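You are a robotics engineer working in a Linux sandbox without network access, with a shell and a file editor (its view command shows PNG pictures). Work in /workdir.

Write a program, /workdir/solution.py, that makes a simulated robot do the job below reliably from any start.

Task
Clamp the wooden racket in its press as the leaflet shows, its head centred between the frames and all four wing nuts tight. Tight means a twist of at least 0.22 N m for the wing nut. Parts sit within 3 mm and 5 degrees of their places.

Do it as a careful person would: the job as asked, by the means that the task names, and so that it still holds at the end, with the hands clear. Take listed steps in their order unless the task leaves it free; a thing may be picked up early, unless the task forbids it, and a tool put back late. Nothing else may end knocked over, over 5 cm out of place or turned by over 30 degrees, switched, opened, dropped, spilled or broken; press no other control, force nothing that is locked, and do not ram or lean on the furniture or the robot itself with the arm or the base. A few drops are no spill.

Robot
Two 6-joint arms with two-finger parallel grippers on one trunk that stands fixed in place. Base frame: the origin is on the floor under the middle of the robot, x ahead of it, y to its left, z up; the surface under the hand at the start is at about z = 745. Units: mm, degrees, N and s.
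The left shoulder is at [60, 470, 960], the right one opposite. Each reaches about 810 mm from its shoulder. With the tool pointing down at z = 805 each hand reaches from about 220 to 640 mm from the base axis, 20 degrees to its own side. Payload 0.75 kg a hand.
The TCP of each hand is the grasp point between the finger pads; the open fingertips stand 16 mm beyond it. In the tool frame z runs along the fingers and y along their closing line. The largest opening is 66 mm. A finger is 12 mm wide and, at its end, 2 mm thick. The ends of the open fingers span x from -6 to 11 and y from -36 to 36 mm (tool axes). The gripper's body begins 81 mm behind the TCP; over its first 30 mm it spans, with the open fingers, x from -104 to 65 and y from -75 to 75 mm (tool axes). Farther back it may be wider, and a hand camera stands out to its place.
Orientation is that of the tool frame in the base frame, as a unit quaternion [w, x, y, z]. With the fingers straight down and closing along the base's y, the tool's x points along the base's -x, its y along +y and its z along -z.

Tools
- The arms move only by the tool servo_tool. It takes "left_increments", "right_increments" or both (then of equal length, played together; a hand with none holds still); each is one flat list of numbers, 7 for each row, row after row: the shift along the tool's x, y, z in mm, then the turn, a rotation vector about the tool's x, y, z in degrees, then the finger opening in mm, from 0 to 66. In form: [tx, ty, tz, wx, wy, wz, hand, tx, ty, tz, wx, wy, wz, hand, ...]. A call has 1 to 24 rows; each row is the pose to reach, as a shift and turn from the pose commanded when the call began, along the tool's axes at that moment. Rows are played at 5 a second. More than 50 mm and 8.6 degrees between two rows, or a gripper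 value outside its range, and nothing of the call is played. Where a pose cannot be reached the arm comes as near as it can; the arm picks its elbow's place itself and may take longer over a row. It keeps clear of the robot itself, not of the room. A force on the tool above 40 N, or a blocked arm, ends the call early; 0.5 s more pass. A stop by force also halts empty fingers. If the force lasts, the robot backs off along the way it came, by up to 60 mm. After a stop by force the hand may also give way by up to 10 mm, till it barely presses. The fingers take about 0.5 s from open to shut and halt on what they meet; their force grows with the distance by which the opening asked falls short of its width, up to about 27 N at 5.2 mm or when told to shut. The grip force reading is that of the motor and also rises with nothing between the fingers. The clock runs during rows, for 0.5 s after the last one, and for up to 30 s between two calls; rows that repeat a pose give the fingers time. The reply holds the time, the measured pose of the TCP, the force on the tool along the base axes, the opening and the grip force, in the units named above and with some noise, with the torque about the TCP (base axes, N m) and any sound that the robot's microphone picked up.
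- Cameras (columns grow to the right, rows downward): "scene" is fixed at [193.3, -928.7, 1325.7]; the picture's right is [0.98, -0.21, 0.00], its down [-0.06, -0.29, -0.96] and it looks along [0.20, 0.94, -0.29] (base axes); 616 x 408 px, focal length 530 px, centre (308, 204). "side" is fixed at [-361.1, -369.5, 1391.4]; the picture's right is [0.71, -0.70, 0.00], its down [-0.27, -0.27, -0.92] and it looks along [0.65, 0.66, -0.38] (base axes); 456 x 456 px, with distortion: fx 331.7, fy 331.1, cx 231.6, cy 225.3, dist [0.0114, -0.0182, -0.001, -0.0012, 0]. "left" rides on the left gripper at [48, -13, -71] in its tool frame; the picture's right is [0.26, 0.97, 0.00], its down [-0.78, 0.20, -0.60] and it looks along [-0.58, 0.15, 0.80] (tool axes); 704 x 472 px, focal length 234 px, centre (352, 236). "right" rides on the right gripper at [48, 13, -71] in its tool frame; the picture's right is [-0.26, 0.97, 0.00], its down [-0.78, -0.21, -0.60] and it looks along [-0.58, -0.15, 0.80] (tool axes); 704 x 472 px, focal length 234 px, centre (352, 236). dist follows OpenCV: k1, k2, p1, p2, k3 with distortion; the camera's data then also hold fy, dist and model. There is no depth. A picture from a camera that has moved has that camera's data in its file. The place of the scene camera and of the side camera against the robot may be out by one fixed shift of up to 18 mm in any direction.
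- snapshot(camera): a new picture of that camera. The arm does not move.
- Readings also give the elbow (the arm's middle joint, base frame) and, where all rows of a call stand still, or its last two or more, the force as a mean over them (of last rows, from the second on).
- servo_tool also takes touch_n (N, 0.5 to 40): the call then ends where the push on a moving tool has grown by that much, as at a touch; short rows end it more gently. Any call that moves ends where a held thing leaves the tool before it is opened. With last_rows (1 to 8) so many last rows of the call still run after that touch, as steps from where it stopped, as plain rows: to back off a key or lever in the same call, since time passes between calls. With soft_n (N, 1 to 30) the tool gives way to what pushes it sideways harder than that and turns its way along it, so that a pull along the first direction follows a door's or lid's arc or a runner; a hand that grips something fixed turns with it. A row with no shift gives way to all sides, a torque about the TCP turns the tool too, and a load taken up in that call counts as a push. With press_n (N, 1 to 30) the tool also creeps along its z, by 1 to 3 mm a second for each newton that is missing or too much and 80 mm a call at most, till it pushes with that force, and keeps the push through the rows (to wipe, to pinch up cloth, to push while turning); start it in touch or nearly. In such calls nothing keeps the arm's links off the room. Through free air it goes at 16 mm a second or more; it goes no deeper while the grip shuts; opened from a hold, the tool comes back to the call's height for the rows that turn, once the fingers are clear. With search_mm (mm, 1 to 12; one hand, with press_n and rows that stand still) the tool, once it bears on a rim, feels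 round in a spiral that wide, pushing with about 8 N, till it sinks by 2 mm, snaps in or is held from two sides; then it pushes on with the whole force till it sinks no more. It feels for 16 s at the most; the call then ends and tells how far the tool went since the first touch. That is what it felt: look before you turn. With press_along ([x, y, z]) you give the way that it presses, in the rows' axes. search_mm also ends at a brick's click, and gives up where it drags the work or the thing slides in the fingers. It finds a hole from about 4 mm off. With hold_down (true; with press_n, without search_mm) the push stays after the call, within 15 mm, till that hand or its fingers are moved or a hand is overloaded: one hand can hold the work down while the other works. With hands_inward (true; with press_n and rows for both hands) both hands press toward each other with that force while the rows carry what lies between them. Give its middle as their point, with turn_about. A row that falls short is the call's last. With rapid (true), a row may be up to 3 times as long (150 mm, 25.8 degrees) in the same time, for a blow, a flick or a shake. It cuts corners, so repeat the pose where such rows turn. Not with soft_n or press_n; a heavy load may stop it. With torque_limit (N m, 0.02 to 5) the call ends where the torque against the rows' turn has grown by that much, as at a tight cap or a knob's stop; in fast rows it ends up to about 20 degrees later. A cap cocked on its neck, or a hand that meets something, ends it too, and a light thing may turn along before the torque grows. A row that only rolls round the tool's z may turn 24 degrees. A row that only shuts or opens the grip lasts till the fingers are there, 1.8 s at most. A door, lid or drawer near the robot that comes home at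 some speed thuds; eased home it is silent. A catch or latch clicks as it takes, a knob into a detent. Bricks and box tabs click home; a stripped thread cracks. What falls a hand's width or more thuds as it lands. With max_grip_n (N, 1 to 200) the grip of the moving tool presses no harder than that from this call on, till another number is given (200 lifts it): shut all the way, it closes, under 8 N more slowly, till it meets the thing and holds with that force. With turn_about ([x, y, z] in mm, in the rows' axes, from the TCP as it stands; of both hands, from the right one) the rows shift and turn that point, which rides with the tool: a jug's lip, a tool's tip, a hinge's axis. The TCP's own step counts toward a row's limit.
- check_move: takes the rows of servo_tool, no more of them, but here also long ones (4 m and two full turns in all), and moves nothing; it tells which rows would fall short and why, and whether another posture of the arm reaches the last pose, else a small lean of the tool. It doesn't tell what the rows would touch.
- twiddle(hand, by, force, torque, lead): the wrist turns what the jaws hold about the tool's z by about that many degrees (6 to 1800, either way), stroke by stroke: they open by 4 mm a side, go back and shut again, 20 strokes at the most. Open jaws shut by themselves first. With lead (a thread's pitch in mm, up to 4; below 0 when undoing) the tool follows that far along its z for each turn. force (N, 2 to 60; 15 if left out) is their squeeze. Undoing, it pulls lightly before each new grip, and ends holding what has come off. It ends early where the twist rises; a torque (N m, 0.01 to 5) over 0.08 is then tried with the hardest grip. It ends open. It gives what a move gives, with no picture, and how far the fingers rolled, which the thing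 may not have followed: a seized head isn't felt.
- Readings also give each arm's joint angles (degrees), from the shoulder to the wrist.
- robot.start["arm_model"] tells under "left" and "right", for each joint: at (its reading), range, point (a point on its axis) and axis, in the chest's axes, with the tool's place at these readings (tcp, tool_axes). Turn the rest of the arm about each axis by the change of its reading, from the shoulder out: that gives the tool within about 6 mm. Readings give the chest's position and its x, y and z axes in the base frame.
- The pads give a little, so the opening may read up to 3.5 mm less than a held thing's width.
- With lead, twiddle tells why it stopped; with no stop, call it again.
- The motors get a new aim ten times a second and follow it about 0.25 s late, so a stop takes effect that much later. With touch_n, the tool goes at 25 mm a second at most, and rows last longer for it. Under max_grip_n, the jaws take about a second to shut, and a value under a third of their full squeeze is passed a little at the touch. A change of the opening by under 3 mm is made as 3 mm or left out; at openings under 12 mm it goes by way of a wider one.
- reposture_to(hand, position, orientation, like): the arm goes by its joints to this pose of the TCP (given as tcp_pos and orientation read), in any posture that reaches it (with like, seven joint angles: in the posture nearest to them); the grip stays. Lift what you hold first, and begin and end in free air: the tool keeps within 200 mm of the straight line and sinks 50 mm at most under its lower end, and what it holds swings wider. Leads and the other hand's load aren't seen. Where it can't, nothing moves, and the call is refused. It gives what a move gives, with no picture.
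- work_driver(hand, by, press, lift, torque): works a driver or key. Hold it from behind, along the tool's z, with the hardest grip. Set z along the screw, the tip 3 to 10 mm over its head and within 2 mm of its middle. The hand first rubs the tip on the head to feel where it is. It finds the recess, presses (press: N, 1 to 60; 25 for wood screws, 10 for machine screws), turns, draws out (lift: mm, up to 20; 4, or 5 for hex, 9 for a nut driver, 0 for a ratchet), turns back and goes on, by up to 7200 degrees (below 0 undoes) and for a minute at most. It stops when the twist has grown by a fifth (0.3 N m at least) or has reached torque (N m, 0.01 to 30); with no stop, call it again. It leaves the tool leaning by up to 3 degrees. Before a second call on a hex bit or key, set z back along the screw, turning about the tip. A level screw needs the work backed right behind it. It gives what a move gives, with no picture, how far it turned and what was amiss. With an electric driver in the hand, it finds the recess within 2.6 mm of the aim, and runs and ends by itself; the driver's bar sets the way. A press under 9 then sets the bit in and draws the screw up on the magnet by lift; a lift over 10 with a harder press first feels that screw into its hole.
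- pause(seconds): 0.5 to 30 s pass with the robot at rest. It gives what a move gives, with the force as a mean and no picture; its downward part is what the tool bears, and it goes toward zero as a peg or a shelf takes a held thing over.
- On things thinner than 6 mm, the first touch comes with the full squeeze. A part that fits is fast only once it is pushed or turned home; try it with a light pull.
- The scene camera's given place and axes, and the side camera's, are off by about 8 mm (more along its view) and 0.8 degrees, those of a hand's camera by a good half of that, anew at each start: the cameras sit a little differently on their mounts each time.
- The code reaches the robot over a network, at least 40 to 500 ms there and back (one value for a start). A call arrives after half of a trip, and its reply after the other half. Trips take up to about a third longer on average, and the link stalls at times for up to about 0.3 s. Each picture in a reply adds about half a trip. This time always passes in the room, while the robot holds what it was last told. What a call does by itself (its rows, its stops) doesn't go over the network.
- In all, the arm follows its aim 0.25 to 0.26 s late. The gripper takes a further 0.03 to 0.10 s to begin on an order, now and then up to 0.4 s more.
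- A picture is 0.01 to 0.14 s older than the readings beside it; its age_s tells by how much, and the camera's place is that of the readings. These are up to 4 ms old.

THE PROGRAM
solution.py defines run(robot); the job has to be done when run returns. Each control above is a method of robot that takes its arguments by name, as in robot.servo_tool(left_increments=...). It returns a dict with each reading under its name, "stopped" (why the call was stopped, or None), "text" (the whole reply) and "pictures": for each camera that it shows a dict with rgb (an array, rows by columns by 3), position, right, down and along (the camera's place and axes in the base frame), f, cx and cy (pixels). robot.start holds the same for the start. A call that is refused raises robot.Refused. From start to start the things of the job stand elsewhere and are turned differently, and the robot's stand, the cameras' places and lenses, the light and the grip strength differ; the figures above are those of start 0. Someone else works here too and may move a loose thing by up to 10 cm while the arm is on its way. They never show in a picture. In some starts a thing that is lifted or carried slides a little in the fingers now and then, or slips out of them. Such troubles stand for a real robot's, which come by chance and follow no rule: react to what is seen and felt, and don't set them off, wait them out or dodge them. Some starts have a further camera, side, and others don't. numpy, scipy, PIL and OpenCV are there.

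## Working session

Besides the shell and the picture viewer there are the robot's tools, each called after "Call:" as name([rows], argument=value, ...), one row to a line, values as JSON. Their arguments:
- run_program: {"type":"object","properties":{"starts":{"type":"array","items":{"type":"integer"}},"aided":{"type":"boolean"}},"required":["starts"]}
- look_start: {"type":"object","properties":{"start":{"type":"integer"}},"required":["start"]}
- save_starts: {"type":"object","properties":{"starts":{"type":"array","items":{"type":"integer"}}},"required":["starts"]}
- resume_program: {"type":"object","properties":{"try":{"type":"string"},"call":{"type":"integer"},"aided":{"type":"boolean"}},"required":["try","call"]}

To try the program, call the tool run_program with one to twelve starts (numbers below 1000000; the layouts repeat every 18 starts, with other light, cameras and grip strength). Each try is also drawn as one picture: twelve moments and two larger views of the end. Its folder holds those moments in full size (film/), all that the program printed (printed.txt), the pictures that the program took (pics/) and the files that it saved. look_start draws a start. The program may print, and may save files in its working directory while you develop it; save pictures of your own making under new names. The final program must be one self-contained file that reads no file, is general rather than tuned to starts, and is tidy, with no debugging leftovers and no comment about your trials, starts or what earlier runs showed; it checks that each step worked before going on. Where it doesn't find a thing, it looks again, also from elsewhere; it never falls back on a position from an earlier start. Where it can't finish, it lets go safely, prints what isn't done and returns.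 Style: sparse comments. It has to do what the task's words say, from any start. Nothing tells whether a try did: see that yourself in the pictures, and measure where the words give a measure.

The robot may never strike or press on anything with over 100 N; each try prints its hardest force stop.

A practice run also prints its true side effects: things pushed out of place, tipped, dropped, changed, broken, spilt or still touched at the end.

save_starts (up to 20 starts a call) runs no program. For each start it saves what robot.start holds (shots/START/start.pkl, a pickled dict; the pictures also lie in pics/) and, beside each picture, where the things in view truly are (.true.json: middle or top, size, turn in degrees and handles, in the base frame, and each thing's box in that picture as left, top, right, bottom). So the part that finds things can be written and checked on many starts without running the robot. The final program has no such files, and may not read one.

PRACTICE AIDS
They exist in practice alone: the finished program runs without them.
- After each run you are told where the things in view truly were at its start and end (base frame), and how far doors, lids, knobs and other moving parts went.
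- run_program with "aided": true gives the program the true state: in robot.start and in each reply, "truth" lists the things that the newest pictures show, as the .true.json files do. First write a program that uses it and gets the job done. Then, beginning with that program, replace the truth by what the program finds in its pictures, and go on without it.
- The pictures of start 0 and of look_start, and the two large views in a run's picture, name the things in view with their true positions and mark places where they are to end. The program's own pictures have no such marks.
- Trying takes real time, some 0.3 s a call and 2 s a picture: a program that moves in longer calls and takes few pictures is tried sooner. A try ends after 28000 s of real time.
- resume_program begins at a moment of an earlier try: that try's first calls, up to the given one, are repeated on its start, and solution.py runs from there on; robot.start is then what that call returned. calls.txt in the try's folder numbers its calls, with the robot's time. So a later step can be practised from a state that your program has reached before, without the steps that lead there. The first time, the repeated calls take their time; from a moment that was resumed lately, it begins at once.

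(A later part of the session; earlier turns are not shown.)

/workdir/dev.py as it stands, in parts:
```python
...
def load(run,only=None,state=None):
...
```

```bash
cd /workdir && cat src/f_hand.py
```

```text
class Grip:
    """A way to hold a fitting: `offset` is its middle in the tool frame."""

    def __init__(self, arm, part, floor, yaw, lean):
        contact, self.width, bite, _ = part.pinch()
        self.arm, self.part, self.yaw, self.lean = arm, part, yaw, lean
        self.opening = self.width + 20
        self.R = downward(yaw, lean)
        self.flush = contact[2] - floor < 3 or isinstance(part, Nut) and part.tilt > 10
        if self.flush:
            self.p = flat(contact) + Z * floor - self.R @ [PAD_X + 4.8 * np.clip(lean / 20, -1, 1), 0, TIP]
        else:
            lowest = floor + 1.2 + 4.8 * abs(np.sin(np.radians(lean)))
            self.p = contact - self.R @ [part.pad_x, 0, TIP - min(bite, (lowest - contact[2]) / self.R[2, 2])]
        self.offset, self.axes = (part.p - self.p) @ self.R, self.R.T @ part.R

    def held(self, p, R):
        return type(self.part)(p + R @ self.offset, R @ self.axes)

    def holding(self):
        return -4.0 < self.arm.opening - self.width < 1.5

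    def tool(self, p, R):
        """Where the TCP is when the fitting's middle is at `p`."""
        return p - R @ self.offset

    def come_down(self):
        if self.flush:
            self.arm.alight(self.p, self.R)
        else:
            self.arm.descend(self.p, self.R, 1.5, 1.3)
        if self.arm.p[2] > self.p[2] + 5:
            raise Trouble(f"something is in the way of the {self.part.name}")

    def lift(self):
        self.arm.go(self.p + 42 * Z, self.R)

    def check(self, shot, leeway=20):
        """Finds how the fitting sits in the fingers now."""
        if not self.holding():
            raise Trouble(f"the {self.part.name} is not in the fingers")
        p, R = shot.tool()
        fits = []
        for pivot, spin in self.part.slips:
            expected = self.held(p, R)
            expected.R = rot(R[:, 1] * pivot) @ expected.R @ rot(Z * spin)
            seen = expected.fitted(shot, 6, unit(expected.p - shot.c), R[:, 0])
            fits.append((seen.score - 0.06 * bool(pivot) - 0.03 * bool(spin), pivot, seen))
        score, pivot, seen = max(fits, key=lambda fit: fit[0])
        dbg("held", self.part.name, self.arm.opening, np.array([f[0] for f in fits]), (seen.p - p) @ R - self.offset)  #dbg
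        if score > 0.15:
            self.offset = (seen.p - p) @ R * [1, 0, 1]
            if not pivot:
                self.axes = R.T @ seen.R
            elif abs(pivot) > leeway:
                raise Trouble(f"the {self.part.name} has turned in the fingers")

    def put(self, p, R):
        """Sets the fitting down with its middle at `p`."""
        arm = self.arm
        travel(arm, self.tool(p, R) + 25 * Z, R, CARRY)
        arm.descend(self.tool(p, R), R, 1.5, 1.5, free=False)
        arm.fingers(arm.opening + 13)
        arm.go(arm.p + 40 * Z)

    def put_back(self):
        self.put(self.part.p, self.R)


class Grab(Grip):
    """A hold from any side, only good for drawing a fitting away from what crowds it."""

    def __init__(self, arm, part, floor, yaw, lean, aside, crowd):
        self.arm, self.part, self.floor, self.yaw, self.lean, self.flush = arm, part, floor, yaw, lean, True
        self.R = downward(yaw, lean)
        across = (part.points() - part.p) @ self.R[:, 1]
        self.width, self.opening = np.ptp(across), np.ptp(across) + 11
        contact = flat(part.p + aside * heading(yaw) + self.R[:, 1] * (across.max() + across.min()) / 2)
        self.p = contact + Z * floor - self.R @ [PAD_X + 4.8 * np.clip(lean / 20, -1, 1), 0, TIP]
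        self.offset, self.axes = (part.p - self.p) @ self.R, self.R.T @ part.R
        self.out = 13 * unit(np.sum(unit(contact - flat(crowd)), 0))

    def holding(self):
        return self.arm.opening > 2

    def lift(self):
        self.arm.go(self.p + self.out + 3 * Z, self.R, 4, free=False)
        self.arm.go(self.p + self.out + 42 * Z, self.R)

    def check(self, shot):
        if not self.holding():
            raise Trouble(f"the {self.part.name} is not in the fingers")


def easiest(bench, options):
    """Those of the (cost, grip) options that are in reach; last come grips like those that have failed."""
    def failures(grip):
        return sum(norm(old.p - grip.p) < 12 and norm(vec(old.R @ grip.R.T)) < 18 for old in bench.failed)
    ranked = sorted(options, key=lambda option: option[0] + 40 * failures(option[1]))
    return (grip for _, grip in ranked if grip.arm.reaches(grip.p, grip.R))


def grips(bench, arm, part, leans):
    """Grips that the arm can make without touching anything else, the easiest first."""
    floor = part.p[2] - part.depth()
    if abs(floor - TABLE - Board.RAIL) < 0.5:
        floor = TABLE + Board.TOP
    cloud, options = bench.around(part, floor), []
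    for yaw, lean in product(part.pinch()[3], leans):
        grip = Grip(arm, part, floor, yaw, lean)
        wide = grip.opening
        gap, grip.opening = max((room(cloud, grip.p, grip.R, opening, grip.width) + (opening - wide) / 8, opening)
                                for opening in (wide, wide - 11))
        if gap > -1.5:
            options.append((abs(lean) - 5 * min(gap, 4) + 0.03 * abs(wrap(yaw - outward(arm, part.p))), grip))
    return easiest(bench, options)


def grabs(bench, arm, part):
    options = []
    for floor in {bench.support(p) for p in part.p + circle(12, 0, 8)}:
        cloud = bench.around(part, floor)
        crowd = cloud[norm(flat(cloud - part.p)) < 32]
        for yaw, lean, aside in product(range(0, 360, 15), (0, -14, 14, -28, 28), (0, -5, 5)):
            if abs(floor - part.p[2] + part.depth()) < 11:
                grab = Grab(arm, part, floor, yaw, lean, aside, crowd)
                gap = room(cloud, grab.p, grab.R, grab.opening, 8)
                options.append((0.3 * abs(lean) + 1.5 * abs(aside) - 6 * min(gap, 3) + 0.5 * floor, grab))
    return easiest(bench, options)


def stance(bench, grip, p, lean, yaw, above=40, spare=11):
    """Tool axes, with a heading near `yaw`, to bring a held fitting's middle to `p`."""
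    cloud = bench.obstacles(p[2] - grip.part.height / 2 - 8 * isinstance(grip.part, Washer), grip.part)
    cloud = cloud[norm(flat(cloud - p)) > 3]
    for turn in sorted(range(-165, 181, 15), key=abs):
        R = downward(yaw + turn, lean)
        at = grip.tool(p, R)
        if grip.arm.reaches(at, R, above, spare) and room(cloud, at, R, grip.width + 12, grip.width) > 1.5:
            return R
    return None


class Clasp:
    """A hold on a flat thing: `offset` and `axes` are the tool's pose in the thing's own frame."""

    def __init__(self, arm, thing, contact, axes, width, bite):
        self.arm, self.thing, self.axes, self.width = arm, thing, axes, width
        self.offset = contact - axes @ [PAD_X, 0, TIP - bite]
        self.clear, self.opening = TABLE + 72, width + (16 if width < 10 else 22)

    def tool(self, p, R):
        return p + R @ self.offset, R @ self.axes

    def suits(self, *poses):
        return all(self.arm.reaches(*self.tool(*pose), 70) for pose in poses)

    def place(self):
        """Where the thing is by the arm's own reckoning."""
        R = self.arm.R @ self.axes.T
        return np.r_[(self.arm.p - R @ self.offset)[:2], bearing(R[:, 0])]

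    def holding(self):
        return -3.0 < self.arm.opening - self.width < 2.0

    def check(self):
        if not self.holding():
            raise Trouble(f"the {self.thing.name} is not in the fingers")

    def take(self):
        arm, (p, R) = self.arm, self.tool(*self.thing.pose())
        arm.grip = self.opening
        travel(arm, p + 30 * Z, R)
        arm.descend(p, R, 1.2, 1.2)
        if 3 < arm.p[2] - p[2] and arm.reading("force")[2] < 10:
            arm.descend(p, R, 1.5, 2.5)
        if arm.p[2] > p[2] + 3:
            raise Trouble(f"something is in the way of the {self.thing.name}")
        slip, across = self.thing.to_local(arm.p) - self.offset, self.axes[:, 1]
        arm.fingers(0, 3)
        self.offset = self.offset + slip - across * (slip @ across)
        dbg("clasp", self.thing.name, slip, arm.opening, self.place() - self.thing.place)  #dbg
        self.check()

    def bring(self, place, z, step=20.0, **options):
        self.arm.go(*self.tool(np.r_[place[:2], z], rot(Z * place[2])), step, **options)

    def slide(self, place, z, within=0.7, tries=5):
        """Pushes the thing along to `place`, aiming beyond it by what the arm falls short."""
        aim = np.array(place, float)
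        for _ in range(tries):
            self.bring(aim, z, 8, free=False)
            miss = place - self.place()
            dbg("slide", miss)  #dbg
            if norm(miss[:2]) < within and abs(miss[2]) < 1:
                break
            aim += 0.7 * np.clip(miss, -8, 8)

    def release(self):
        self.thing.place, self.thing.tipped = self.place(), np.zeros(3)
        self.arm.fingers(self.opening)
        self.arm.go(self.arm.p + 45 * Z)

    def put_back(self):
        self.bring(self.place(), self.clear, 10, free=False)
        self.bring(self.thing.home, self.clear)
        self.thing.z = TABLE
        self.bring(self.thing.home, TABLE + 1, 8, free=False)
        self.release()
```

```bash
cd /workdir && sed -n 1,420p src/j_job.py
```

```text
class Job:
    def __init__(self, robot):
        self.robot = robot
        self.left, self.right = Arm(robot, "left"), Arm(robot, "right")
        self.bench = Bench()
        self.in_hand = None
        self.lost, self.stocked = [], None
        self.rise, self.begun, self.retries = {}, set(), 0
        self.slid = np.zeros(3)

    def use(self, arm):
        """Gets the other arm out of the way."""
        other = self.right if arm is self.left else self.left
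        if other.p[1] * np.sign(other.shoulder[1]) < 380:
            park(other)
        return arm

    def survey(self):
        """Calibrates both arms and finds the board, the two frames and the racket."""
        left, right, bench = self.left, self.right, self.bench
        board, frame, top = bench.board, bench.frame, bench.top
        acquaint(self.use(right), board, [(300, -110, 0), (300, -280, 0), (280, -40, 30), (380, -200, 0)],
                 np.arange(-40, 41, 4.0))
        by_right = board.place.copy()
        views = acquaint(self.use(left), frame, [(380, 260, 0), (380, 120, 0), (380, 400, 0), (300, 260, 0)],
                         np.arange(-60, 61, 4.0))
        shots = [shot for shot, _ in views]
        top.place, bench.racket.place = frame.place + [150, 340, 0], frame.place + [-150, 320, 0]
        for thing in (top, board):
            views += [(self.locate(left, thing), thing)]
            middle = thing.pose()[0]
            shot = view(left, middle, outward(left, middle) + 35, 280, 10)
            views += [(shot, thing)] if shot and thing.track([shot], (12, 6, 3)) else []
        calibrate(left, views, shots, (12, 6, 4, 3))
        dbg("left", left.errors)  #dbg
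        self.locate(left, bench.racket)
        for _ in range(3):
            by_left = board.place.copy()
            self.locate(right, board)
            if norm(board.place - by_right) < 3:
                tie(right, board.place, by_left)
                board.place = by_left
                dbg("places", by_right, board.place, frame.place, top.place)  #dbg
                return
            by_right = board.place.copy()
            self.locate(left, board)
        raise Trouble("the board does not keep still")

    def locate(self, arm, thing):
        """Looks for a thing where it was last, then around there; gives the picture that shows it."""
        self.use(arm)
        arm.grip = WIDE if arm.grip else 0
        middle = thing.pose()[0]
        yaws = thing.place[2] + thing.turns
        for shift, turn, distance in ((0 * X, 0, 310), (0 * X, 50, 380), (110 * Y, -30, 340), (-110 * Y, 30, 340),
                                      (-110 * X, -60, 340), (110 * X, 0, 340)):
            shot = view(arm, middle + shift, outward(arm, middle) + turn, distance, 6)
            if shot and sight(thing, shot, yaws):
                return shot
        raise Trouble(f"the {thing.name} was not found")

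    def take_stock(self, p, turns=(0, 70, -70)):
        """Notes the fittings around a place, as seen from several sides."""
        arm = self.use(self.left if p[1] > 70 else self.right)
        arm.grip, p = WIDE, flat(p) + TABLE * Z
        shots = [view(arm, p, outward(arm, p) + turn + wrap(27 * self.retries, 70), 250) for turn in turns]
        self.bench.scan([shot for shot in shots if shot])

    def find(self, kind):
        """The loose fittings of that kind, the handiest for the left arm first."""
        bench = self.bench

        def listed():
            return [part for part in bench.loose if isinstance(part, kind)]
        if self.stocked is not kind or not listed():
            self.locate(self.right, bench.board)
            middle = bench.board.to_world(40 * X)
            for p in [middle] + [p for p in self.lost if norm(flat(p - middle)) > 90]:
                self.take_stock(p)
            self.lost, self.stocked = [], kind
        places = [np.array([x, y, 0.0]) for x in (290, 440, 590) for y in range(-320, 700, 145)]
        places.sort(key=lambda p: norm(p - flat(bench.frame.place)) + norm(p - flat(bench.board.place)))
        while not listed():
            if not places:
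                raise Trouble(f"no further {kind.name} was found")
            self.take_stock(places.pop(0), (55, -55))
        shoulder = self.left.shoulder
        return sorted(listed(), key=lambda part: norm(part.p - shoulder) + 100 * (part.tilt > 10) - 100 * part.score)

    def pick(self, part, plan):
        """Takes a fitting by the grip that `plan` gives for it once it has been seen closely."""
        bench, grip = self.bench, plan(part)
        for _ in range(3):
            arm = self.use(grip.arm)
            arm.grip = grip.opening
            travel(arm, grip.p + 42 * Z, grip.R, CARRY)
            seen = bench.study(type(part), arm.look(), part.p, 12)
            dbg("close", part.name, seen.p, seen.p - part.p, seen.tilt, seen.score, "grip", arm.side, grip.yaw, grip.lean)  #dbg
            bench.loose.remove(part)
            if seen.score < 0.7 * part.sure:
                self.lost.append(part.p)
                bench.bare.append(part.p)
                raise Trouble(f"the {part.name} is no longer there")
            part, before = seen, grip
            bench.loose.append(part)
            grip = plan(part)
            if grip is None:
                bench.failed.append(before)
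                raise Trouble(f"the {part.name} does not lie as it seemed")
            if grip.arm is arm and norm(vec(grip.R @ before.R.T)) < 20 and norm(grip.p - before.p) < 8:
                break
        arm = self.use(grip.arm)
        arm.grip = grip.opening
        bench.failed.append(grip)
        travel(arm, grip.p + 22 * Z, grip.R, CARRY)
        bench.loose.remove(part)
        self.in_hand = grip
        grip.come_down()
        arm.fingers(0, 3)
        grip.offset = (part.p - arm.p) @ arm.R * [1, 0, 1]
        dbg("shut", arm.p - grip.p, arm.opening)  #dbg
        if not grip.holding():
            arm.fingers(grip.opening)
        grip.lift()
        grip.check(arm.look())
        bench.failed.clear()
        return grip

    def ways(self, part, leans):
        for arm in (self.right, self.left) if part.p[1] < 60 else (self.left, self.right):
            yield from grips(self.bench, arm, part, leans)

    def standing(self, part, slacks=(21, 30)):
        """A grip that lets one of the hands set a fitting down so nearly upright that it rights itself."""
        bench = self.bench
        spots = bench.rail_spots(part) if isinstance(part, Washer) else bench.spots(part, self.left, self.right)
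        axis = part.R[:, 2] * (1 if isinstance(part, Nut) else np.sign(part.R[2, 2] + 1e-6))
        ways = list(self.ways(part, LEANS)) if part.tilt > 10 else self.ways(part, range(0, 37, 6))
        for slack in slacks:
            for grip in ways:
                upright = grip.lean + np.degrees(np.arctan2(axis @ heading(grip.yaw), axis[2]))
                for lean in dict.fromkeys(np.clip(upright, low, high) for low, high in ((-46, 54), (-32, 44))):
                    for spot in spots if abs(upright - lean) <= slack else ():
                        p = spot + Z * (grip.held(spot, downward(0, lean)).depth() + 1.2)
                        R = stance(bench, grip, p, lean, outward(grip.arm, p))
                        if R is not None:
                            grip.setting = p, R
                            return grip
        return None

    def turning(self, part):
        """A grip that lets a hand lay a lying fitting down elsewhere, turned so that it can then be stood upright."""
        spots = self.bench.spots(part, self.left, self.right)
        for grip in self.ways(part, (0, 10, -10, 20, -20, 30, -30, 40, -40)) if part.tilt > 60 else ():
            for spot in spots[::2]:
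                p = spot + Z * (part.depth() + 1.2)
                for turn in (0, 110, -110, 60, -60):
                    R = stance(self.bench, grip, p, grip.lean, outward(grip.arm, p) + turn)
                    if R is None:
                        continue
                    yaw = bearing(R @ grip.axes[:, 2]) + 90
                    laid = [type(part)(p - 1.2 * Z, rot(Z * (yaw + off)) @ rot(X * part.lying)) for off in (-10, 10)]
                    if all(self.standing(other, [30]) for other in laid):
                        grip.setting = p, R
                        return grip
        return None

    def staging(self, part):
        return self.standing(part) or self.turning(part)

    def freeing(self, part):
        """A grab with which a hand can take a fitting out into the open, in whatever way it lies."""
        spots = self.bench.spots(part, self.left, self.right)
        for arm in (self.right, self.left) if part.p[1] < 60 else (self.left, self.right):
            for grab, spot in product(list(islice(grabs(self.bench, arm, part), 6)), spots):
                p = spot + Z * (part.p[2] - grab.floor + 5)
                R = stance(self.bench, grab, p, grab.lean, outward(arm, p))
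                if R is not None and norm(flat(p - part.p)) > 15:
                    grab.setting = p, R
                    return grab
        return None

    def restage(self, part, plan):
        bench, grip = self.bench, self.pick(part, plan)
        arm, (p, R) = grip.arm, grip.setting
        dbg("restage", part.name, p, grip.held(p, R).tilt, np.degrees(np.arccos(-R[2, 2])))  #dbg
        if isinstance(part, Washer) and grip.flush and plan == self.staging:
            spot = bench.board.to_local(p)
            self.locate(arm, bench.board)
            p, self.stocked = bench.board.to_world(spot), None
        grip.put(p, R)
        self.in_hand = None
        bench.loose.append(bench.study(type(part), arm.look(), p, 12))
        dbg("staged", bench.loose[-1].p - p, bench.loose[-1].tilt, bench.loose[-1].score)  #dbg

    def leans(self, kind, k, seat):
        """The leans of the left hand with which it can put a fitting on stud `k`."""
        left, bench = self.left, self.bench
        p = bench.stud(k, seat + kind.height / 2 + DROP)
        holds = [Grip(left, kind(p), p[2] - 8, 0, lean) for lean in ([0] if kind is Nut else range(0, 40, 3))]
        for spare in (19, 11):
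            leans = [grip.lean for grip in holds
                     if stance(bench, grip, p, grip.lean, outward(left, p), 75, spare) is not None]
            if leans:
                return [lean for lean in leans if lean <= max(leans[0] + 6, 27)]
        if bench.frame.covered:
            self.bring_in_reach(560)
        else:
            self.draw_near()
        raise Trouble("a stud is out of reach")

    def fetch(self, kind, k, seat):
        """Gets a fitting into the left hand, upright, in a grip that suits stud `k`."""
        left, bench, leans = self.left, self.bench, self.leans(kind, k, seat)

        def plan(part):
            return next(grips(bench, left, part, leans), None) if part.tilt < 10 else None
        for _ in range(7):
            parts = self.find(kind)
            easy = [part for part in parts if sum(norm(flat(old.part.p - part.p)) < 20 for old in bench.failed) < 2]
            options = ((plan, easy), (self.staging, easy), (self.freeing, parts))
            part, way = next(((part, way) for way, some in options for part in some if way(part)), (None, None))
            if way is plan:
                return self.pick(part, plan)
            if not way:
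                break
            self.restage(part, way)
        raise Trouble(f"no {kind.name} could be taken")

    def regain(self):
        """Finds the press again."""
        bench = self.bench
        if bench.frame.covered:
            before = bench.top.place.copy()
            self.locate(self.left, bench.top)
            bench.carry_along(before)
        else:
            self.locate(self.left, bench.frame)

    def flank(self, p, R, round_=0):
        """Pictures from both sides of a pose of the left hand, from other places in each round."""
        left, shots = self.left, []
        sides = ((-24, 46), (-36, 32), (-20, 62))[(round_ + self.retries) % 3]
        for at in sorted((p + side * R[:, 1] for side in sides), key=lambda at: norm(at - left.p)):
            travel(left, at, left.leaned(at, R), CARRY)
            shots.append(left.look())
        return shots

    def aim(self, grip, k):
        """Sights stud `k`, or the washer on it; gives the stud's top and the tool's axes for it."""
        bench = self.bench
        for round_ in range(5):
            stud = bench.stud(k)
            R = stance(bench, grip, stud - grip.travel * Z, grip.lean, self.facing(grip, k), 60, 5)
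            if R is None:
                raise Trouble("a stud is out of reach")
            shots = self.flank(grip.tool(stud + Z * (grip.part.height / 2 + 30), R), R, round_)
            grip.check(shots[-1])
            mark, rise = (Washer, self.rise[k]) if isinstance(grip.part, Nut) else (Stud, 0)
            seen = mark(stud - rise).sighted(shots)
            if seen is not None:
                top = seen + rise
                top[2] = stud[2] + np.interp(top[2] - stud[2], (-9, -1.5, 1, 9), (-3.5, -1.5, 1, 3.5))
                return top, R
            self.regain()
        raise Trouble("a stud does not show")

    def onto(self, grip, k, seat):
        """Brings the held fitting over stud `k` and a little way down it; gives the stud's top and the tool's axes."""
        left, half = self.left, grip.part.height / 2
        grip.travel = Frame.STUD_TOP - seat - half - DROP
        for shifts in SEARCH:
            top, R = self.aim(grip, k)
            for ahead, aside in shifts:
                p = grip.tool(top + Z * half, R) + rot(Z * bearing(-R[:, 0])) @ [ahead - grip.lean / 55, aside, 0]
                left.descend(p + 3 * Z, R, 0.6, 2.0, 5)
                miss = left.p - p  #dbg
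                left.go(p - 7 * Z, R, 2.5, free=False)
                left.look()  #dbg
                dbg("onto", grip.part.name, k, (ahead, aside), miss @ rot(Z * bearing(-R[:, 0])), (left.p - p) @ rot(Z * bearing(-R[:, 0])))  #dbg
                if left.p[2] < p[2] - 3.6 and norm(flat(left.p - p)) < 2.4:
                    return top, R
            left.go(p + 12 * Z, R)
        raise Trouble(f"the {grip.part.name} does not go onto its stud")

    def facing(self, grip, k):
        return outward(self.left, self.bench.stud(k)) + 100 * isinstance(grip.part, Nut)

    def seated(self, kind, k, top, seat, R, round_, within=4):
        """Whether a spacer or a washer shows on the stud with that `top`."""
        place = top + Z * (seat + kind.height / 2 - Frame.STUD_TOP)
        seen = kind(place).sighted(self.flank(top + Z * (kind.height / 2 + 30) - R @ [PAD_X, 0, 12], R, round_))
        if seen is None or norm(seen - place) > within:
            return False
        self.rise[k] = top - place + 0.7 * flat(place - seen) * (within <= 4)
        return True

    def comb(self, top, level, R):
        """Strokes down a stud with nearly shut fingers, to free a fitting that hangs askew."""
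        left = self.left
        left.grip = 12
        for turn in (90, -90, 0):
            for lean in range(0, 25, 6):
                R_turned = left.leaned(top, downward(bearing(-R[:, 0]) + turn), lean)
                p = top - R_turned @ [PAD_X, 0, TIP]
                if left.reaches(p, R_turned):
                    travel(left, p + 22 * Z, R_turned, CARRY)
                    left.descend(p + 11 * Z, R_turned, 1.0, 2.0)
                    left.go(p + Z * (level + 2 - Frame.STUD_TOP), R_turned, 3, free=False)
                    left.go(p + 30 * Z, R_turned)
                    break
        left.grip = CLEAR

    def slip_on(self, kind, k, seat):
        """Puts a spacer or a washer on stud `k`, to lie at the height `seat`."""
        left, top = self.left, self.bench.stud(k)
        if (kind, k) in self.begun:
            left.grip = CLEAR
            if self.seated(kind, k, top, seat, left.leaned(top, downward(outward(left, top))), 0, 6):
                return
        grip = self.fetch(kind, k, seat)
        self.begun.add((kind, k))
        top, R = self.onto(grip, k, seat)
        p = grip.tool(top - grip.travel * Z, R)
        left.go(flat(left.p) + Z * p[2], R, 5, free=False)
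        grip.check(left.look())
        self.in_hand = None
        self.lost.append(top)
        left.fingers(grip.width + 14)
        left.go(grip.tool(top + Z * (kind.height / 2 + 30), R), R, hold=0)
        for round_ in range(3):
            if self.seated(kind, k, top, seat, R, round_):
                self.lost.pop()
                return
            self.regain()
            if norm(self.bench.stud(k) - top) > 4:
                top = self.bench.stud(k)
            if round_ == 0:
                self.comb(top, seat + kind.height, R)
        raise Trouble(f"a {kind.name} is not on its stud")

    def thread_nut(self, k):
        """Sets a wing nut on stud `k` and gives it half a turn; gives the stud's top."""
        left, grip = self.left, self.fetch(Nut, k, SEAT)
        self.begun.add((Nut, k))
        top, R = self.onto(grip, k, SEAT)
        left.go(flat(left.p) + Z * (grip.tool(top, R)[2] + Nut.height / 2 - 9.5), R, 3, free=False)
        grip.check(left.look(), 0)
        if left.roll(180, torque_limit=0.2):
            left.roll(-150)
            raise Trouble("a wing nut does not take its thread")
        dbg("first stroke", left.twist, left.p - grip.tool(top + 10 * Z, R))  #dbg
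        self.in_hand = None
        left.fingers(CLEAR)
        left.roll(-180)
        return top, R

    def start_nut(self, k):
        """Gets a wing nut onto stud `k` and spins it down to just short of its washer."""
        left, top = self.left, None
        if (Nut, k) in self.begun:
            with suppress(Trouble):
                top = flat(self.sight_nut(k).p) + Z * self.bench.stud(k)[2]
                R = downward(outward(left, top) + 100)
                travel(left, top + 25 * Z, R, CARRY)
        if top is None:
            top, R = self.thread_nut(k)
        self.lost.append(top)
        p = top + Z * (SEAT - Frame.STUD_TOP + 5 + TIP)
        left.descend(p, R, 1.0, 1.5)
        start = left.q[5]
        for _ in range(9):
            left.grip = Nut.width + 6
            left.nudge(0.5 * (p - left.p))
            stopped = left.roll(210, torque_limit=0.15)
            dbg("stroke", left.p - p, left.twist, left.opening, left.q[5] - start)  #dbg
            left.fingers(CLEAR)
            if stopped and "left the tool" not in stopped:
                break
            left.roll(left.q[5] - start)
        left.go(left.p + 45 * Z, left.leaned(left.p + 45 * Z, R))
        self.sight_nut(k)
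        self.lost.pop()

    def sight_nut(self, k):
        """The wing nut on stud `k`."""
        left, bench = self.left, self.bench
        left.grip = CLEAR
        for round_, higher in enumerate((0, 3, 8, 0)):
            nut = Nut(bench.stud(k, SEAT + Nut.height / 2 + higher))
            shots = self.flank(nut.p + 48 * Z, downward(outward(left, nut.p) + 60), round_)
            nut.R = nut.turned(shots[0], 8).R
            seen = nut.sighted(shots)
            if seen is not None and norm(flat(seen - nut.p)) < 4 + 2 * round_:
                seen[2] = max(seen[2], bench.stud(k, SEAT + Nut.height / 2)[2] - 1)
                return Nut(seen, nut.R)
            self.regain()
        raise Trouble("a wing nut is not on its stud")

    def wind(self):
        """Turns the held nut on until it is tight, or the wrist is at its end; tells which."""
        left, slack, before = self.left, 0, 0.0
        while left.q[5] > -150:
            if slack == 4:
                slack = 0
                left.roll(left.q[5] + 155, 9, torque_limit=0.12)
            left.roll(3)
            dbg("wind", left.q[5], left.twist, left.opening, left.p)  #dbg
            if min(left.twist, before) > TIGHT or left.twist > 1.4 * TIGHT:
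                return True
            before = left.twist
            slack = slack + 1 if before < 0.12 else 0
        return False

    def tighten(self, k):
        left = self.left
        nut = self.sight_nut(k)
        p = nut.p + Z * (3 + TIP - Nut.height / 2)
```

```bash
cd /workdir && cat src/dbg.py dev.py; ls runs/047_start219 | head -50
```

```text
import pickle, os, time, traceback
np.set_printoptions(precision=2, suppress=True, linewidth=220)
LOG = []
VERBOSE = True
CALLS = [0]
def fmt(a):
    if isinstance(a, (float, np.floating)): return "%.2f" % a
    if isinstance(a, (list, tuple)): return "(" + " ".join(fmt(b) for b in a) + ")"
    return str(a)
def dbg(*a):
    if not os.getcwd().startswith("/workdir/runs"):
        return print(*[fmt(x) for x in a]) if VERBOSE else None
    with open("dbg.txt", "a") as f: print("[%d]" % CALLS[0], *[fmt(x) for x in a], file=f)
def dbg_call(arm, batch, before):
    LOG.append(dict(kind="call", n=CALLS[0], side=arm.side, cmd=batch[-1], q=arm.q, p=arm.p, R=arm.R, rows=len(batch), lag=arm.lag.copy(),
                    reply={k: v for k, v in arm.reply.items() if k not in ("pictures", "text") and (k.startswith(arm.side) or k in ("clock", "stopped"))}))
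def dbg_learn(arm, way, surprise):
    full = np.zeros(6); full[way != 0] = surprise
    LOG[-1].update(way=way, surprise=full, miss=-arm.chain.jacobian(arm.q) @ full)
def dbg_shot(shot):
    shot.n = CALLS[0]
    LOG.append(dict(kind="shot", n=CALLS[0], side=shot.arm.side, d={k: v for k, v in shot.__dict__.items() if k not in ("arm", "rgb", "clear")},
                    errors=shot.arm.errors.copy(), cast=shot.arm.cast, mounts=list(shot.arm.mounts)))
TRUTH = {}
def dbg_rel(b):
    f = b.frame; R = rot(Z * f.place[2]); out = ["REL", f.place, "racket", (b.racket.place - f.place) @ R]
    if f.covered: out += ["top", (b.top.place - f.place) @ R]
    if "wooden racket" in TRUTH and "studded press frame" in TRUTH:
        c = lambda n: flat(TRUTH[n]["centre"]) - flat(TRUTH["studded press frame"]["centre"])
        out += ["TRUE", ((c("wooden racket") + rot(Z * b.racket.place[2]) @ Y * 204.7) @ R)[:2]]
        if f.covered and "top press frame" in TRUTH: out += [(c("top press frame") @ R)[:2]]
    dbg(*out)
def dbg_save():
    pickle.dump(LOG, open("log.pkl", "wb"))
class Counting:
    def __init__(self, robot): self.robot, self.start, self.Refused = robot, robot.start, robot.Refused
    def __getattr__(self, name):
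        def call(**k):
            CALLS[0] += 1
            r = getattr(self.robot, name)(**k)
            for t in r.get("truth") or []: TRUTH[t["name"]] = t
            for line in r["text"].split("\n"):
                if not line.startswith(("left", "right", "clock", "chest", "taken")) and "stops so far" not in line and "torque grew" not in line: dbg("TEXT", name, line[:300])
            return r
        return call
def checkpoint(job, name=""):
    robot = job.robot
    job.robot = job.left.robot = job.right.robot = None
    for arm in (job.left, job.right): arm.reply = {k: v for k, v in arm.reply.items() if k != "pictures"}
    import io
    class P(pickle.Pickler):
        def persistent_id(self, o):
            if isinstance(o, type) and o.__module__ == Arm.__module__: return o.__name__
    with open("state_%d.pkl" % CALLS[0], "wb") as f: P(f).dump(job)
    job.robot = job.left.robot = job.right.robot = robot
    dbg("CHECKPOINT", name, "clock", max(job.left.reply["clock"], job.right.reply["clock"]), "cpu", time.process_time())
def restore(robot, path):
    class U(pickle.Unpickler):
        def persistent_load(self, name): return globals()[name]
    job = U(open(path, "rb")).load()
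    job.robot = job.left.robot = job.right.robot = robot
    CALLS[0] = int(path.split("_")[-1][:-4])
    return job
RESUME, STOP = None, None
def dbg_resume(job, robot):
    job.done = 0
    return restore(robot, RESUME) if RESUME else job
from lib import *
import lib,glob,json
from PIL import Image
from vis0 import truth
from mont import mont
class Fake:
    def __init__(s,st): s.start=st
def load(run,only=None,state=None):
    run=glob.glob(f'/workdir/runs/{run}'+('' if run.endswith('/') else '*'))[0]
    state=state or max(glob.glob(run+'/state_*.pkl'),key=lambda f:int(f.split('_')[-1][:-4]))
    job=restore(None,state); shots={}
    files=sorted([f for f in glob.glob(run+'/pics/*.png') if not f.split('/')[-1].startswith('000') and ('left' in f or 'right' in f)],key=lambda f:int(f.split('/')[-1].split('_')[0]))
    job.log=pickle.load(open(run+'/log.pkl','rb')); E=[e for e in job.log if e['kind']=='shot']
    for e,f in zip(E,files[len(files)-len(E):]):
        if only and e['n'] not in only: continue
        arm=getattr(job,e['side']); s=Shot.__new__(Shot); s.__dict__.update(e['d']); s.arm=arm
        s.raw=np.array(Image.open(f).convert('RGB'))
        s.rgb=cv2.GaussianBlur(s.raw.astype(np.float32),(0,0),0.7)/arm.cast; s.update(); shots[e['n']]=s
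    return job,shots
def crop(shot,centre,half=60,scale=3,marks=(),gain=1.0):
    c=np.round(centre).astype(int)
    im=cv2.warpAffine(np.clip(shot.raw*gain,0,255).astype(np.uint8),np.float32([[scale,0,(half-c[0]+.5)*scale-.5],[0,scale,(half-c[1]+.5)*scale-.5]]),(int(2*half*scale),)*2,flags=cv2.INTER_CUBIC)
    for k,m in enumerate(marks):
        for u in np.reshape(m,(-1,2)):
            cv2.circle(im,tuple(np.int32(np.clip(((u-c+half+.5)*scale-.5)*16,-1e6,1e6))),12,[(255,0,0),(0,255,255),(255,255,0),(0,255,0)][k%4],-1,cv2.LINE_AA,4)
    return Image.fromarray(im)
def ortho(shots,x0,x1,y0,y1,z,px=1.0,gain=1.0):
    g=np.dstack([*np.meshgrid(np.arange(x0,x1,1/px),np.arange(y0,y1,1/px),indexing='ij'),np.zeros((len(np.arange(x0,x1,1/px)),len(np.arange(y0,y1,1/px))))+z])
    out=np.zeros(g.shape);best=np.zeros(g.shape[:2])
    for s in shots:
        uv=s.project(g);w=s.sees(uv)/norm(g-s.c);m=w>best;out[m]=s.sample(s.rgb,uv)[m];best=np.maximum(best,w)
    return np.clip(out*gain,0,255).astype(np.uint8)
import re
def states(run): return sorted((int(f.split('_')[-1][:-4]),f) for f in glob.glob(f'/workdir/runs/{run}/state_*.pkl'))
def state_after(run,n): return restore(None,next((f for k,f in states(run) if k>=n),states(run)[-1][1]))
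def state_before(run,n): return restore(None,[f for k,f in states(run) if k<n][-1])
def calls(run,pat): return sorted({int(m) for m in re.findall(r'\[(\d+)\] '+pat,open(f'/workdir/runs/{run}/dbg.txt').read())})
def sheet(ims,cols,path='v/a.png'):
    w,h=ims[0].size; W=Image.new('RGB',(w*min(cols,len(ims)),h*((len(ims)-1)//cols+1)))
    for i,im in enumerate(ims): W.paste(im,(w*(i%cols),h*(i//cols)))
    W.save(path)
calls.txt
dbg.txt
film
film.png
log.pkl
pics
printed.txt
solution.py
state_115.pkl
state_183.pkl
state_275.pkl
state_42.pkl
```

```bash
cd /workdir && sed -n 420,900p src/j_job.py
```

```text
        p = nut.p + Z * (3 + TIP - Nut.height / 2)
        for _ in range(10):
            ahead = outward(left, p) + 55
            R = downward(ahead + wrap(bearing(nut.R[:, 0]) - ahead, 180))
            travel(left, p + 12 * Z, R, 0)
            left.descend(p, R, 0.8, 1.3)
            left.fingers(0, 2)
            if not Nut.width - 3 < left.opening < Nut.span + 2:
                raise Trouble("a wing nut is not in the fingers")
            tight = self.wind()
            left.fingers(CLEAR)
            if tight:
                left.look()  #dbg
                left.go(left.p + 45 * Z, left.leaned(left.p + 45 * Z, left.R))
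                return
            nut = nut.turned(left.look(), 4)
        raise Trouble("a wing nut does not get tight")

    def inspect(self, things, yaws, distance=250):
        """Measures things that lie together, from several sides; looks for them if they have gone."""
        left, middle = self.left, things[0].pose()[0]
        left.grip = WIDE
        shots = [view(left, middle, outward(left, middle) + yaw, distance) for yaw in yaws]
        shots = [shot for shot in shots if shot]
        for thing in things:
            if not (shots and thing.track(shots, (12, 6, 3))):
                self.locate(left, thing)
        return shots

    def measure_press(self):
        """Measures the frames and the racket against one another, from the side and from the wide end."""
        left, bench = self.left, self.bench
        things = [bench.top] * bench.frame.covered + [bench.frame, bench.racket]
        left.grip = WIDE
        for lean in (19, 22, 17):
            before, middle = things[0].place.copy(), bench.frame.to_world(20 * Z)
            yaws = bench.frame.place[2], bench.frame.place[2] - 90
            shots = [view(left, middle - 35 * heading(yaw), yaw, 320, lean) for yaw in yaws]
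            if all(shots) and things[0].track(shots, (12, 6, 3)):
                if bench.frame.covered:
                    bench.carry_along(before)
                elif not bench.racket.track(shots, (12, 6, 3)):
                    self.locate(left, bench.racket)
                if together(things, shots):
                    dbg_rel(bench)  #dbg
                    return
            else:
                self.regain()
        raise Trouble("the racket does not show in the press")

    def last_look(self, clasp):
        """A picture from above a hold, which shows that the thing still lies there."""
        left, thing, before = self.left, clasp.thing, clasp.thing.place
        left.grip = WIDE
        p, R = clasp.tool(*thing.pose())
        travel(left, p + 45 * Z, R)
        shot = left.look()
        if not thing.unmoved(shot):
            self.locate(left, thing)
            if norm((thing.place - before)[:2]) > 6 or abs(thing.place[2] - before[2]) > 6:
                raise Trouble(f"the {thing.name} has been moved")
            thing.place = before
        return shot

    def take_up(self, clasp):
        self.in_hand, clasp.thing.home = clasp, clasp.thing.place
        clasp.take()

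    def recover(self, thing, seat, within, clasp_for):
        """Tells whether a thing has come down at its `seat` on the frame; if not, sees it back onto the table."""
        left, frame = self.left, self.bench.frame
        left.grip, middle = WIDE, flat(thing.place) + Z * TABLE
        shots = [view(left, middle, outward(left, middle) + yaw, 330, 6) for yaw in (-60, 0, 70)]
        found = thing.settle([shot for shot in shots if shot], frame)
        (rise, *tilt), centred = thing.tipped, norm((thing.place - frame.place)[:2]) < within
        if not found or norm(tilt) < 2.2 and abs(rise - seat * centred) < 4:
            thing.z, thing.tipped = TABLE + seat * centred, np.zeros(3)
            return centred
        self.in_hand = clasp = clasp_for(thing.home)
        clasp.take()
        clasp.put_back()
        self.in_hand = None
        return False

    def shaft_clasp(self, holds):
        """The best hold on the shaft, and the place that it goes with, of (distance, place, cost) options."""
        racket = self.bench.racket
        options = [(cost + pitch + 3 * roll, distance, pitch, roll, place)
                   for distance, place, cost in holds for pitch in range(0, 37, 3) for roll in (0, 7, 14)]
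        for _, distance, pitch, roll, place in sorted(options, key=lambda option: option[0]):
            axes, bite = rot(-Y * roll) @ downward(-90, pitch), 4.2 + (distance > 180) * 0.8 - roll / 10
            clasp = Clasp(self.left, racket, np.array([0, -distance, 5.35]), axes, 7.0, bite)
            if clasp.suits(racket.pose(), self.bench.frame.pose(place)):
                dbg("shaft", distance, place, pitch, roll)  #dbg
                return clasp, place
        raise OutOfReach("the racket is out of reach")

    def clear_of_studs(self, place):
        """A hold on the shaft of the fallen racket."""
        bench = self.bench
        studs = bench.racket.to_local(bench.frame.to_world(Frame.STUDS))
        gaps = {distance: norm(flat(studs + Y * distance)).min() for distance in range(180, 261, 10)}
        return self.shaft_clasp([(distance, place, abs(distance - 220) + 4 * max(45 - gap, 0))
                                 for distance, gap in gaps.items()])[0]

    def off_centre(self):
        """How far the racket's head is from the frame's middle, and how far it is turned."""
        racket, frame = self.bench.racket, self.bench.frame
        return norm((racket.place - frame.place)[:2]), abs(wrap(racket.place[2] - frame.place[2]))

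    def shifts(self):
        """Ways to slide the frame to the left and nearer, on which the racket's handle clears the board."""
        bench = self.bench
        spare = bench.frame.place[0] - 30 - bench.board.to_world(bench.board.skyline())[:, 0].max()
        return [np.array([-x, y, 0.0]) for x in range(0, int(np.clip(spare, 0, 150)) + 1, 5) for y in range(0, 300, 10)]

    def draw_near(self):
        """Slides the open frame toward the left arm, as far as its neighbours leave room."""
        left, frame = self.left, self.bench.frame
        self.locate(left, self.bench.top)
        fingers = self.bench.racket.to_world(box(11, 35, 0) - 215 * Y)
        others = cKDTree(flat(np.r_[self.bench.obstacles(TABLE, frame), fingers]))
        rails = flat(frame.to_world(frame.rails()))
        free = [shift for shift in self.shifts()
                if min(others.query(rails + shift * t)[0].min() for t in (0.3, 0.6, 1)) > 10]
        shift = min(free, key=lambda shift: norm(frame.to_world(-200 * Y) + shift - left.shoulder), default=0 * X)
        for lean in range(0, 31, 6):
            clasp = Clasp(left, frame, np.array([0, 118, 5.0]), downward(0, lean), 30.0, 3.0 - lean / 15)
            if clasp.suits(frame.pose(), frame.pose(frame.place + shift)):
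                clasp.take()
                clasp.slide(frame.place + shift, frame.z, 2.0, 3)
                clasp.release()
                self.slid += shift
                break
        self.inspect([frame], [-40, 40], 290)

    def racket_hold(self, *further):
        """A hold on the shaft, and a place for the head in the frame or just short of it."""
        racket, frame = self.bench.racket, self.bench.frame
        holds = [(distance, frame.place + short * frame.pose()[1][:, 1], 0.8 * short - distance)
                 for distance, short in [*product((220, 210, 200), (0, 20)), *further]]
        self.inspect([racket], [-60], 200)
        racket.align(self.last_look(self.shaft_clasp(holds)[0]))
        return self.shaft_clasp(holds)

    def lay_racket(self):
        left, racket, frame = self.left, self.bench.racket, self.bench.frame
        self.inspect([frame], [0], 290)
        self.locate(left, racket)
        try:
            clasp, place = self.racket_hold()
        except OutOfReach:
            self.draw_near()
            clasp, place = self.racket_hold((190, 24))
        self.take_up(clasp)
        clasp.bring(racket.place, clasp.clear, 12, free=False)
        clasp.check()
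        clasp.bring(place, clasp.clear, 22)
        left.look()  #dbg
        clasp.check()
        racket.z = frame.z + Frame.THICK
        clasp.bring(place, racket.z + 12, 10)
        clasp.bring(place, racket.z + 0.5, 4, free=False)
        self.in_hand = None
        clasp.release()

    def centre_racket(self, within=1.0):
        racket, frame = self.bench.racket, self.bench.frame
        for round_ in range(7):
            reckoned = racket.place.copy()
            self.measure_press()
            bias = np.clip(racket.place - reckoned, -3, 3)
            off, turned = self.off_centre()
            dbg("racket", racket.place - frame.place, bias)  #dbg
            slack = 0.12 * round_ + 0.4 * self.retries
            if off < min(within + slack, 2.8) and turned < 0.8 * within + 1.5 * slack:
                return
            if off > 35:
                raise Trouble("the racket is not in the frame")
            clasp, place = self.shaft_clasp([(156, frame.place, 0)])
            clasp.take()
            clasp.slide(place - bias * [1, 0.3, 0.7], racket.z + 1.5)
            clasp.release()
        raise Trouble("the racket's head is not centred")

    def fit_racket(self):
        racket = self.bench.racket
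        if racket.home is None or not self.recover(racket, Frame.THICK, 30, self.clear_of_studs):
            self.lay_racket()
        self.centre_racket()

    def bar_clasp(self, place, along=0.0):
        """A hold on the top frame's bar, with which it can be taken to `place`."""
        top = self.bench.top
        for lean in range(0, 46, 3):
            clasp = Clasp(self.left, top, np.array([along, 0, 21.0]), downward(0, lean), 25.0, 7.0 - lean / 15)
            if clasp.suits(top.pose(), top.pose(place)):
                return clasp
        raise Trouble("the top frame is out of reach")

    def lay_top(self):
        left, top, frame = self.left, self.bench.top, self.bench.frame
        self.inspect([frame], [0], 290)
        self.locate(left, top)
        self.inspect([top], [0], 230)
        far = norm(flat(top.place - left.shoulder))
        if far > 645:
            nearer = top.place - X * (far - 590)
            clasp = self.bar_clasp(nearer, -45.0)
            clasp.take()
            clasp.slide(nearer, top.z, 4.0, 2)
            clasp.release()
            self.inspect([top], [0], 230)
        clasp = self.bar_clasp(frame.place)
        self.last_look(clasp)
        self.take_up(clasp)
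        left.look()  #dbg
        clear = frame.z + Frame.STUD_TOP
        clasp.bring(top.place, clear + 18, 10, free=False)
        clasp.check()
        clasp.bring(frame.place + [0, max(top.place[1] - frame.place[1] - 60, 0), 0], clear + 18)
        clasp.bring(frame.place, clear + 18)
        left.look()  #dbg
        top.place = clasp.place()
        clasp.check()
        shifts = [(0, 0, 0)] * 2 + [(2.2 * x, 2.2 * y, 0) for x, y, _ in circle(1, 0, 6)] + [(0, 0, 1), (0, 0, -1)]
        for shift in shifts:
            place = frame.place + shift
            left.descend(*clasp.tool(np.r_[place[:2], clear + 4], rot(Z * place[2])), 0.8, 2)
            dbg("top over", clasp.place() - frame.place)  #dbg
            clasp.bring(place, clear - 9, 3, free=False)
            sunk = clear - (left.p - left.R @ clasp.axes.T @ clasp.offset)[2]
            dbg("top", shift, sunk, vec(left.R @ clasp.axes.T))  #dbg
            left.look()  #dbg
            if sunk > 5.5:
                break
        else:
            raise Trouble("the top frame does not go onto the studs")
        top.z = frame.z + STACK - Frame.THICK
        clasp.bring(clasp.place(), top.z + 1, 4, free=False)
        dbg("top down", (left.p - left.R @ clasp.axes.T @ clasp.offset)[2] - top.z, vec(left.R @ clasp.axes.T))  #dbg
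        self.in_hand = None
        clasp.release()

    def fit_top(self):
        top, frame, racket = self.bench.top, self.bench.frame, self.bench.racket
        frame.covered, racket.cover = False, None
        if top.home is None:
            self.lay_top()
        elif not self.recover(top, STACK - Frame.THICK, 6, self.bar_clasp):
            self.fit_racket()
            self.lay_top()
        frame.covered, racket.cover = True, top
        self.measure_press()
        if norm(top.to_world(Frame.STUDS) - frame.to_world(Frame.STUDS + Z * (top.z - frame.z))).max() > 5:
            raise Trouble("the top frame is not on the studs")

    def shift_press(self, place):
        """Slides the press over the table by the top frame's bar."""
        top, frame = self.bench.top, self.bench.frame
        for _ in range(3):
            way = place - frame.place
            if norm(way[:2]) < 3 and abs(way[2]) < 2:
                return
            clasp = self.bar_clasp(top.place + way)
            clasp.take()
            before = top.place.copy()
            clasp.slide(before + way, top.z - 1.5, 1.0, 4)
            clasp.release()
            self.bench.carry_along(before)
            self.slid += top.place - before
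            self.measure_press()

    def bring_in_reach(self, reach=570):
        """Slides the press, if need be, to where the upright hand reaches every stud."""
        frame = self.bench.frame
        studs = flat(frame.to_world(Frame.STUDS) - self.left.shoulder)
        if norm(studs).max() > reach + 8:
            shift = min(self.shifts(), key=lambda shift: norm(shift) + 12 * max(norm(studs + shift).max() - reach, 0))
            self.shift_press(frame.place + shift)

    def slide_back(self):
        self.measure_press()
        if norm(self.slid) > 20:
            self.shift_press(self.bench.frame.place - self.slid)

    def let_go(self):
        """Puts back what is held, opens the hands and raises them."""
        grip, self.in_hand, self.stocked = self.in_hand, None, None
        if grip:
            with suppress(Trouble):
                if grip.arm.grip == 0 and grip.holding():
                    grip.put_back()
            if isinstance(grip, Clasp):
                grip.thing.place = grip.thing.place if grip.arm.grip else grip.place()
            else:
                self.lost += [grip.arm.p] + [grip.part.p] * int(norm(flat(grip.arm.p - grip.part.p)) > 90)
        for arm in (self.left, self.right):
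            with suppress(Trouble):
                if arm.grip == 0 and arm.opening > 3:
                    low = min(arm.p[2], self.bench.support(arm.tip) + TIP + 6)
                    arm.move(flat(arm.p) + Z * low, step=8, free=False, touch_n=12)
            with suppress(Trouble):
                if arm.grip == 0:
                    arm.fingers(min(arm.opening + 20, WIDE))
                if arm.p[2] < CARRY - 10:
                    above = flat(arm.p) + Z * CARRY
                    arm.move(above, arm.leaned(above, arm.R))

    def attempt(self, step, *arguments, tries=8):
        for self.retries in range(tries):
            try:
                return step(*arguments)
            except Exception as trouble:
                dbg("TROUBLE", step.__name__, trouble if isinstance(trouble, Trouble) else traceback.format_exc())  #dbg
                self.let_go()
                if self.retries == tries - 1:
                    raise

    def check_result(self):
        self.measure_press()
        off, turned = self.off_centre()
        if off > 2.8 or turned > 4:
            raise Trouble(f"the racket's head is {off:.1f} mm and {turned:.1f} degrees off")

    def plan(self):
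        """The steps of the job, each with its name."""
        studs, crosswise = range(4), (0, 3, 1, 2)
        return [("finding the parts", self.survey),
                *[("the spacers", self.slip_on, Spacer, k, Frame.THICK) for k in studs],
                ("the racket", self.fit_racket),
                ("the top frame", self.fit_top),
                ("the washers", self.bring_in_reach),
                ("the washers", self.centre_racket, 1.6),
                *[("the washers", self.slip_on, Washer, k, STACK) for k in studs],
                *[("the wing nuts", self.start_nut, k) for k in studs],
                ("tightening", self.centre_racket, 1.15),
                *[("tightening", self.tighten, k) for k in crosswise * 2],
                ("sliding the press back", self.slide_back),
                ("the last check", self.check_result)]

    def withdraw(self):
        for arm in (self.left, self.right):
            try:
                park(arm)
            except Trouble as trouble:
                print(f"The {arm.side} hand is not parked: {trouble}.")


def run(robot):
    robot = Counting(robot)  #dbg
    job = Job(robot)
    job = dbg_resume(job, robot)  #dbg
    steps = job.plan()
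    for index, (_, step, *arguments) in enumerate(steps):
        if index < job.done: continue  #dbg
        try:
            job.attempt(step, *arguments)
        except Exception as trouble:
            print(f"Gave up, as {trouble}. Not done: {', '.join(dict.fromkeys(name for name, *_ in steps[index:]))}.")
            checkpoint(job, "fail")  #dbg
            with suppress(Exception):
                if job.bench.frame.covered:
                    job.attempt(job.slide_back, tries=1)
            break
        job.done = index + 1; checkpoint(job, "%d %s" % (index, step.__name__)); dbg_save()  #dbg
        if job.done == STOP: break  #dbg
    else:
        print("The racket is clamped in its press.")
    job.withdraw()
    dbg_save()  #dbg
```

```bash
cd /workdir && cat > an52.py <<'E'
from dev import *
log=pickle.load(open('runs/047_start219/log.pkl','rb'))
for e in log:
    if e['kind']=='call' and e['n']>=247: print(e['n'],e['side'],e['rows'],'p',e['p'],'q',e['q'],'cmd-q',e['cmd']-e['q'],'F',e['reply'][e['side']+'_force'],e['reply']['stopped'])
print([e['lag'] for e in log if e['kind']=='call'][-1])
E
python3 an52.py; grep -n "def comb" -A3 src/j_job.py | head -3; sed -n '/^def travel/,/^def view/p' src/d_survey.py
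```

```text
248 left 6 p [569.15  71.31 836.76] q [37.47 51.72 53.66  2.7  47.51 -6.86] cmd-q [-0.2  -0.63 -0.65  0.12  0.01 -0.13] F [-3.1, 2.2, -0.1] None
250 left 4 p [569.07  71.19 858.53] q [37.44 50.32 52.09  2.71 50.59 -7.02] cmd-q [-0.17 -2.71 -0.75 -0.16  0.05  0.03] F [1.2, -0.5, -2.6] None
251 left 11 p [415.87 188.98 969.37] q [38.2  14.07 88.96  0.22 66.99 -0.48] cmd-q [ 0.24 -1.76 -0.12 -0.07  0.05  0.18] F [3.1, -1.4, 0.2] None
253 left 17 p [542.77  40.08 837.05] q [41.61 55.22 45.74  0.55 55.85 88.51] cmd-q [ 0.22 -0.63 -0.79  0.06  0.1  -0.03] F [-5.7, 4.7, 0.0] None
254 left 5 p [540.06  39.25 823.53] q [41.84 56.17 46.38  0.51 54.78 88.6 ] cmd-q [-0.   -0.93 -0.2   0.11 -0.41 -0.12] F [-6.6, 4.7, -0.4] None
255 left 5 p [541.28  39.68 828.67] q [41.64 55.48 46.86  0.88 54.46 88.29] cmd-q [-0.14 -2.31 -0.93 -0.25 -0.09  0.21] F [2.8, -1.3, -1.4] None
256 left 7 p [541.03  40.65 814.87] q [41.64 56.7  47.05  0.73 53.52 88.55] cmd-q [ 0.17 -0.69 -0.33 -0.2  -0.51 -0.05] F [-3.2, 2.7, 0.9] None
257 left 5 p [543.01  39.03 824.2 ] q [41.66 56.   46.8   0.61 53.63 88.45] cmd-q [ 0.15 -2.34 -0.87 -0.13  0.21  0.01] F [4.2, -3.9, -1.9] None
258 left 6 p [542.21  40.24 816.1 ] q [41.68 56.49 47.35  0.41 52.94 88.62] cmd-q [ 0.14 -0.51 -0.65  0.07  0.07 -0.16] F [-2.7, 3.2, 1.5] None
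259 left 16 p [548.74  33.83 808.18] q [41.76 57.91 46.67  0.26 49.92 88.62] cmd-q [ 0.07  1.11  0.9   0.39 -0.92 -0.33] F [-9.4, 8.4, 20.1] None
277 right 5 p [ 330.38 -400.62  982.04] q [ 15.51 -11.67 118.01   0.35  73.14  14.21] cmd-q [ 0.09 -0.6  -0.45  0.4   0.13 -0.02] F [0.6, -1.0, 0.6] None
[ 0.   -0.12 -0.13 -0.45  0.05  0.   -0.02 -0.18 -0.09  0.02 -0.03  0.2   1.19  1.07  1.02  1.    0.94  1.16]
300:    def comb(self, top, level, R):
301-        """Strokes down a stud with nearly shut fingers, to free a fitting that hangs askew."""
302-        left = self.left
def travel(arm, p, R, height=SAFE, step=36.0):
    """Up, across and down."""
    p = np.asarray(p, float)
    if norm(flat(p - arm.p)) > 40 or norm(vec(R @ arm.R.T)) > 25:
        if arm.p[2] < height - 8:
            above = flat(arm.p) + Z * height
            arm.go(above, arm.leaned(above, arm.R), step, hold=0)
        if p[2] < height - 8:
            above = flat(p) + Z * height
            arm.go(above, arm.leaned(above, R), step, hold=0)
    arm.go(p, R, step)


def park(arm):
    side = np.sign(arm.shoulder[1])
    travel(arm, [330, side * 400, 980], downward(0))


def view(arm, target, yaw, distance, lean=0.0, roll=0.0):
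```

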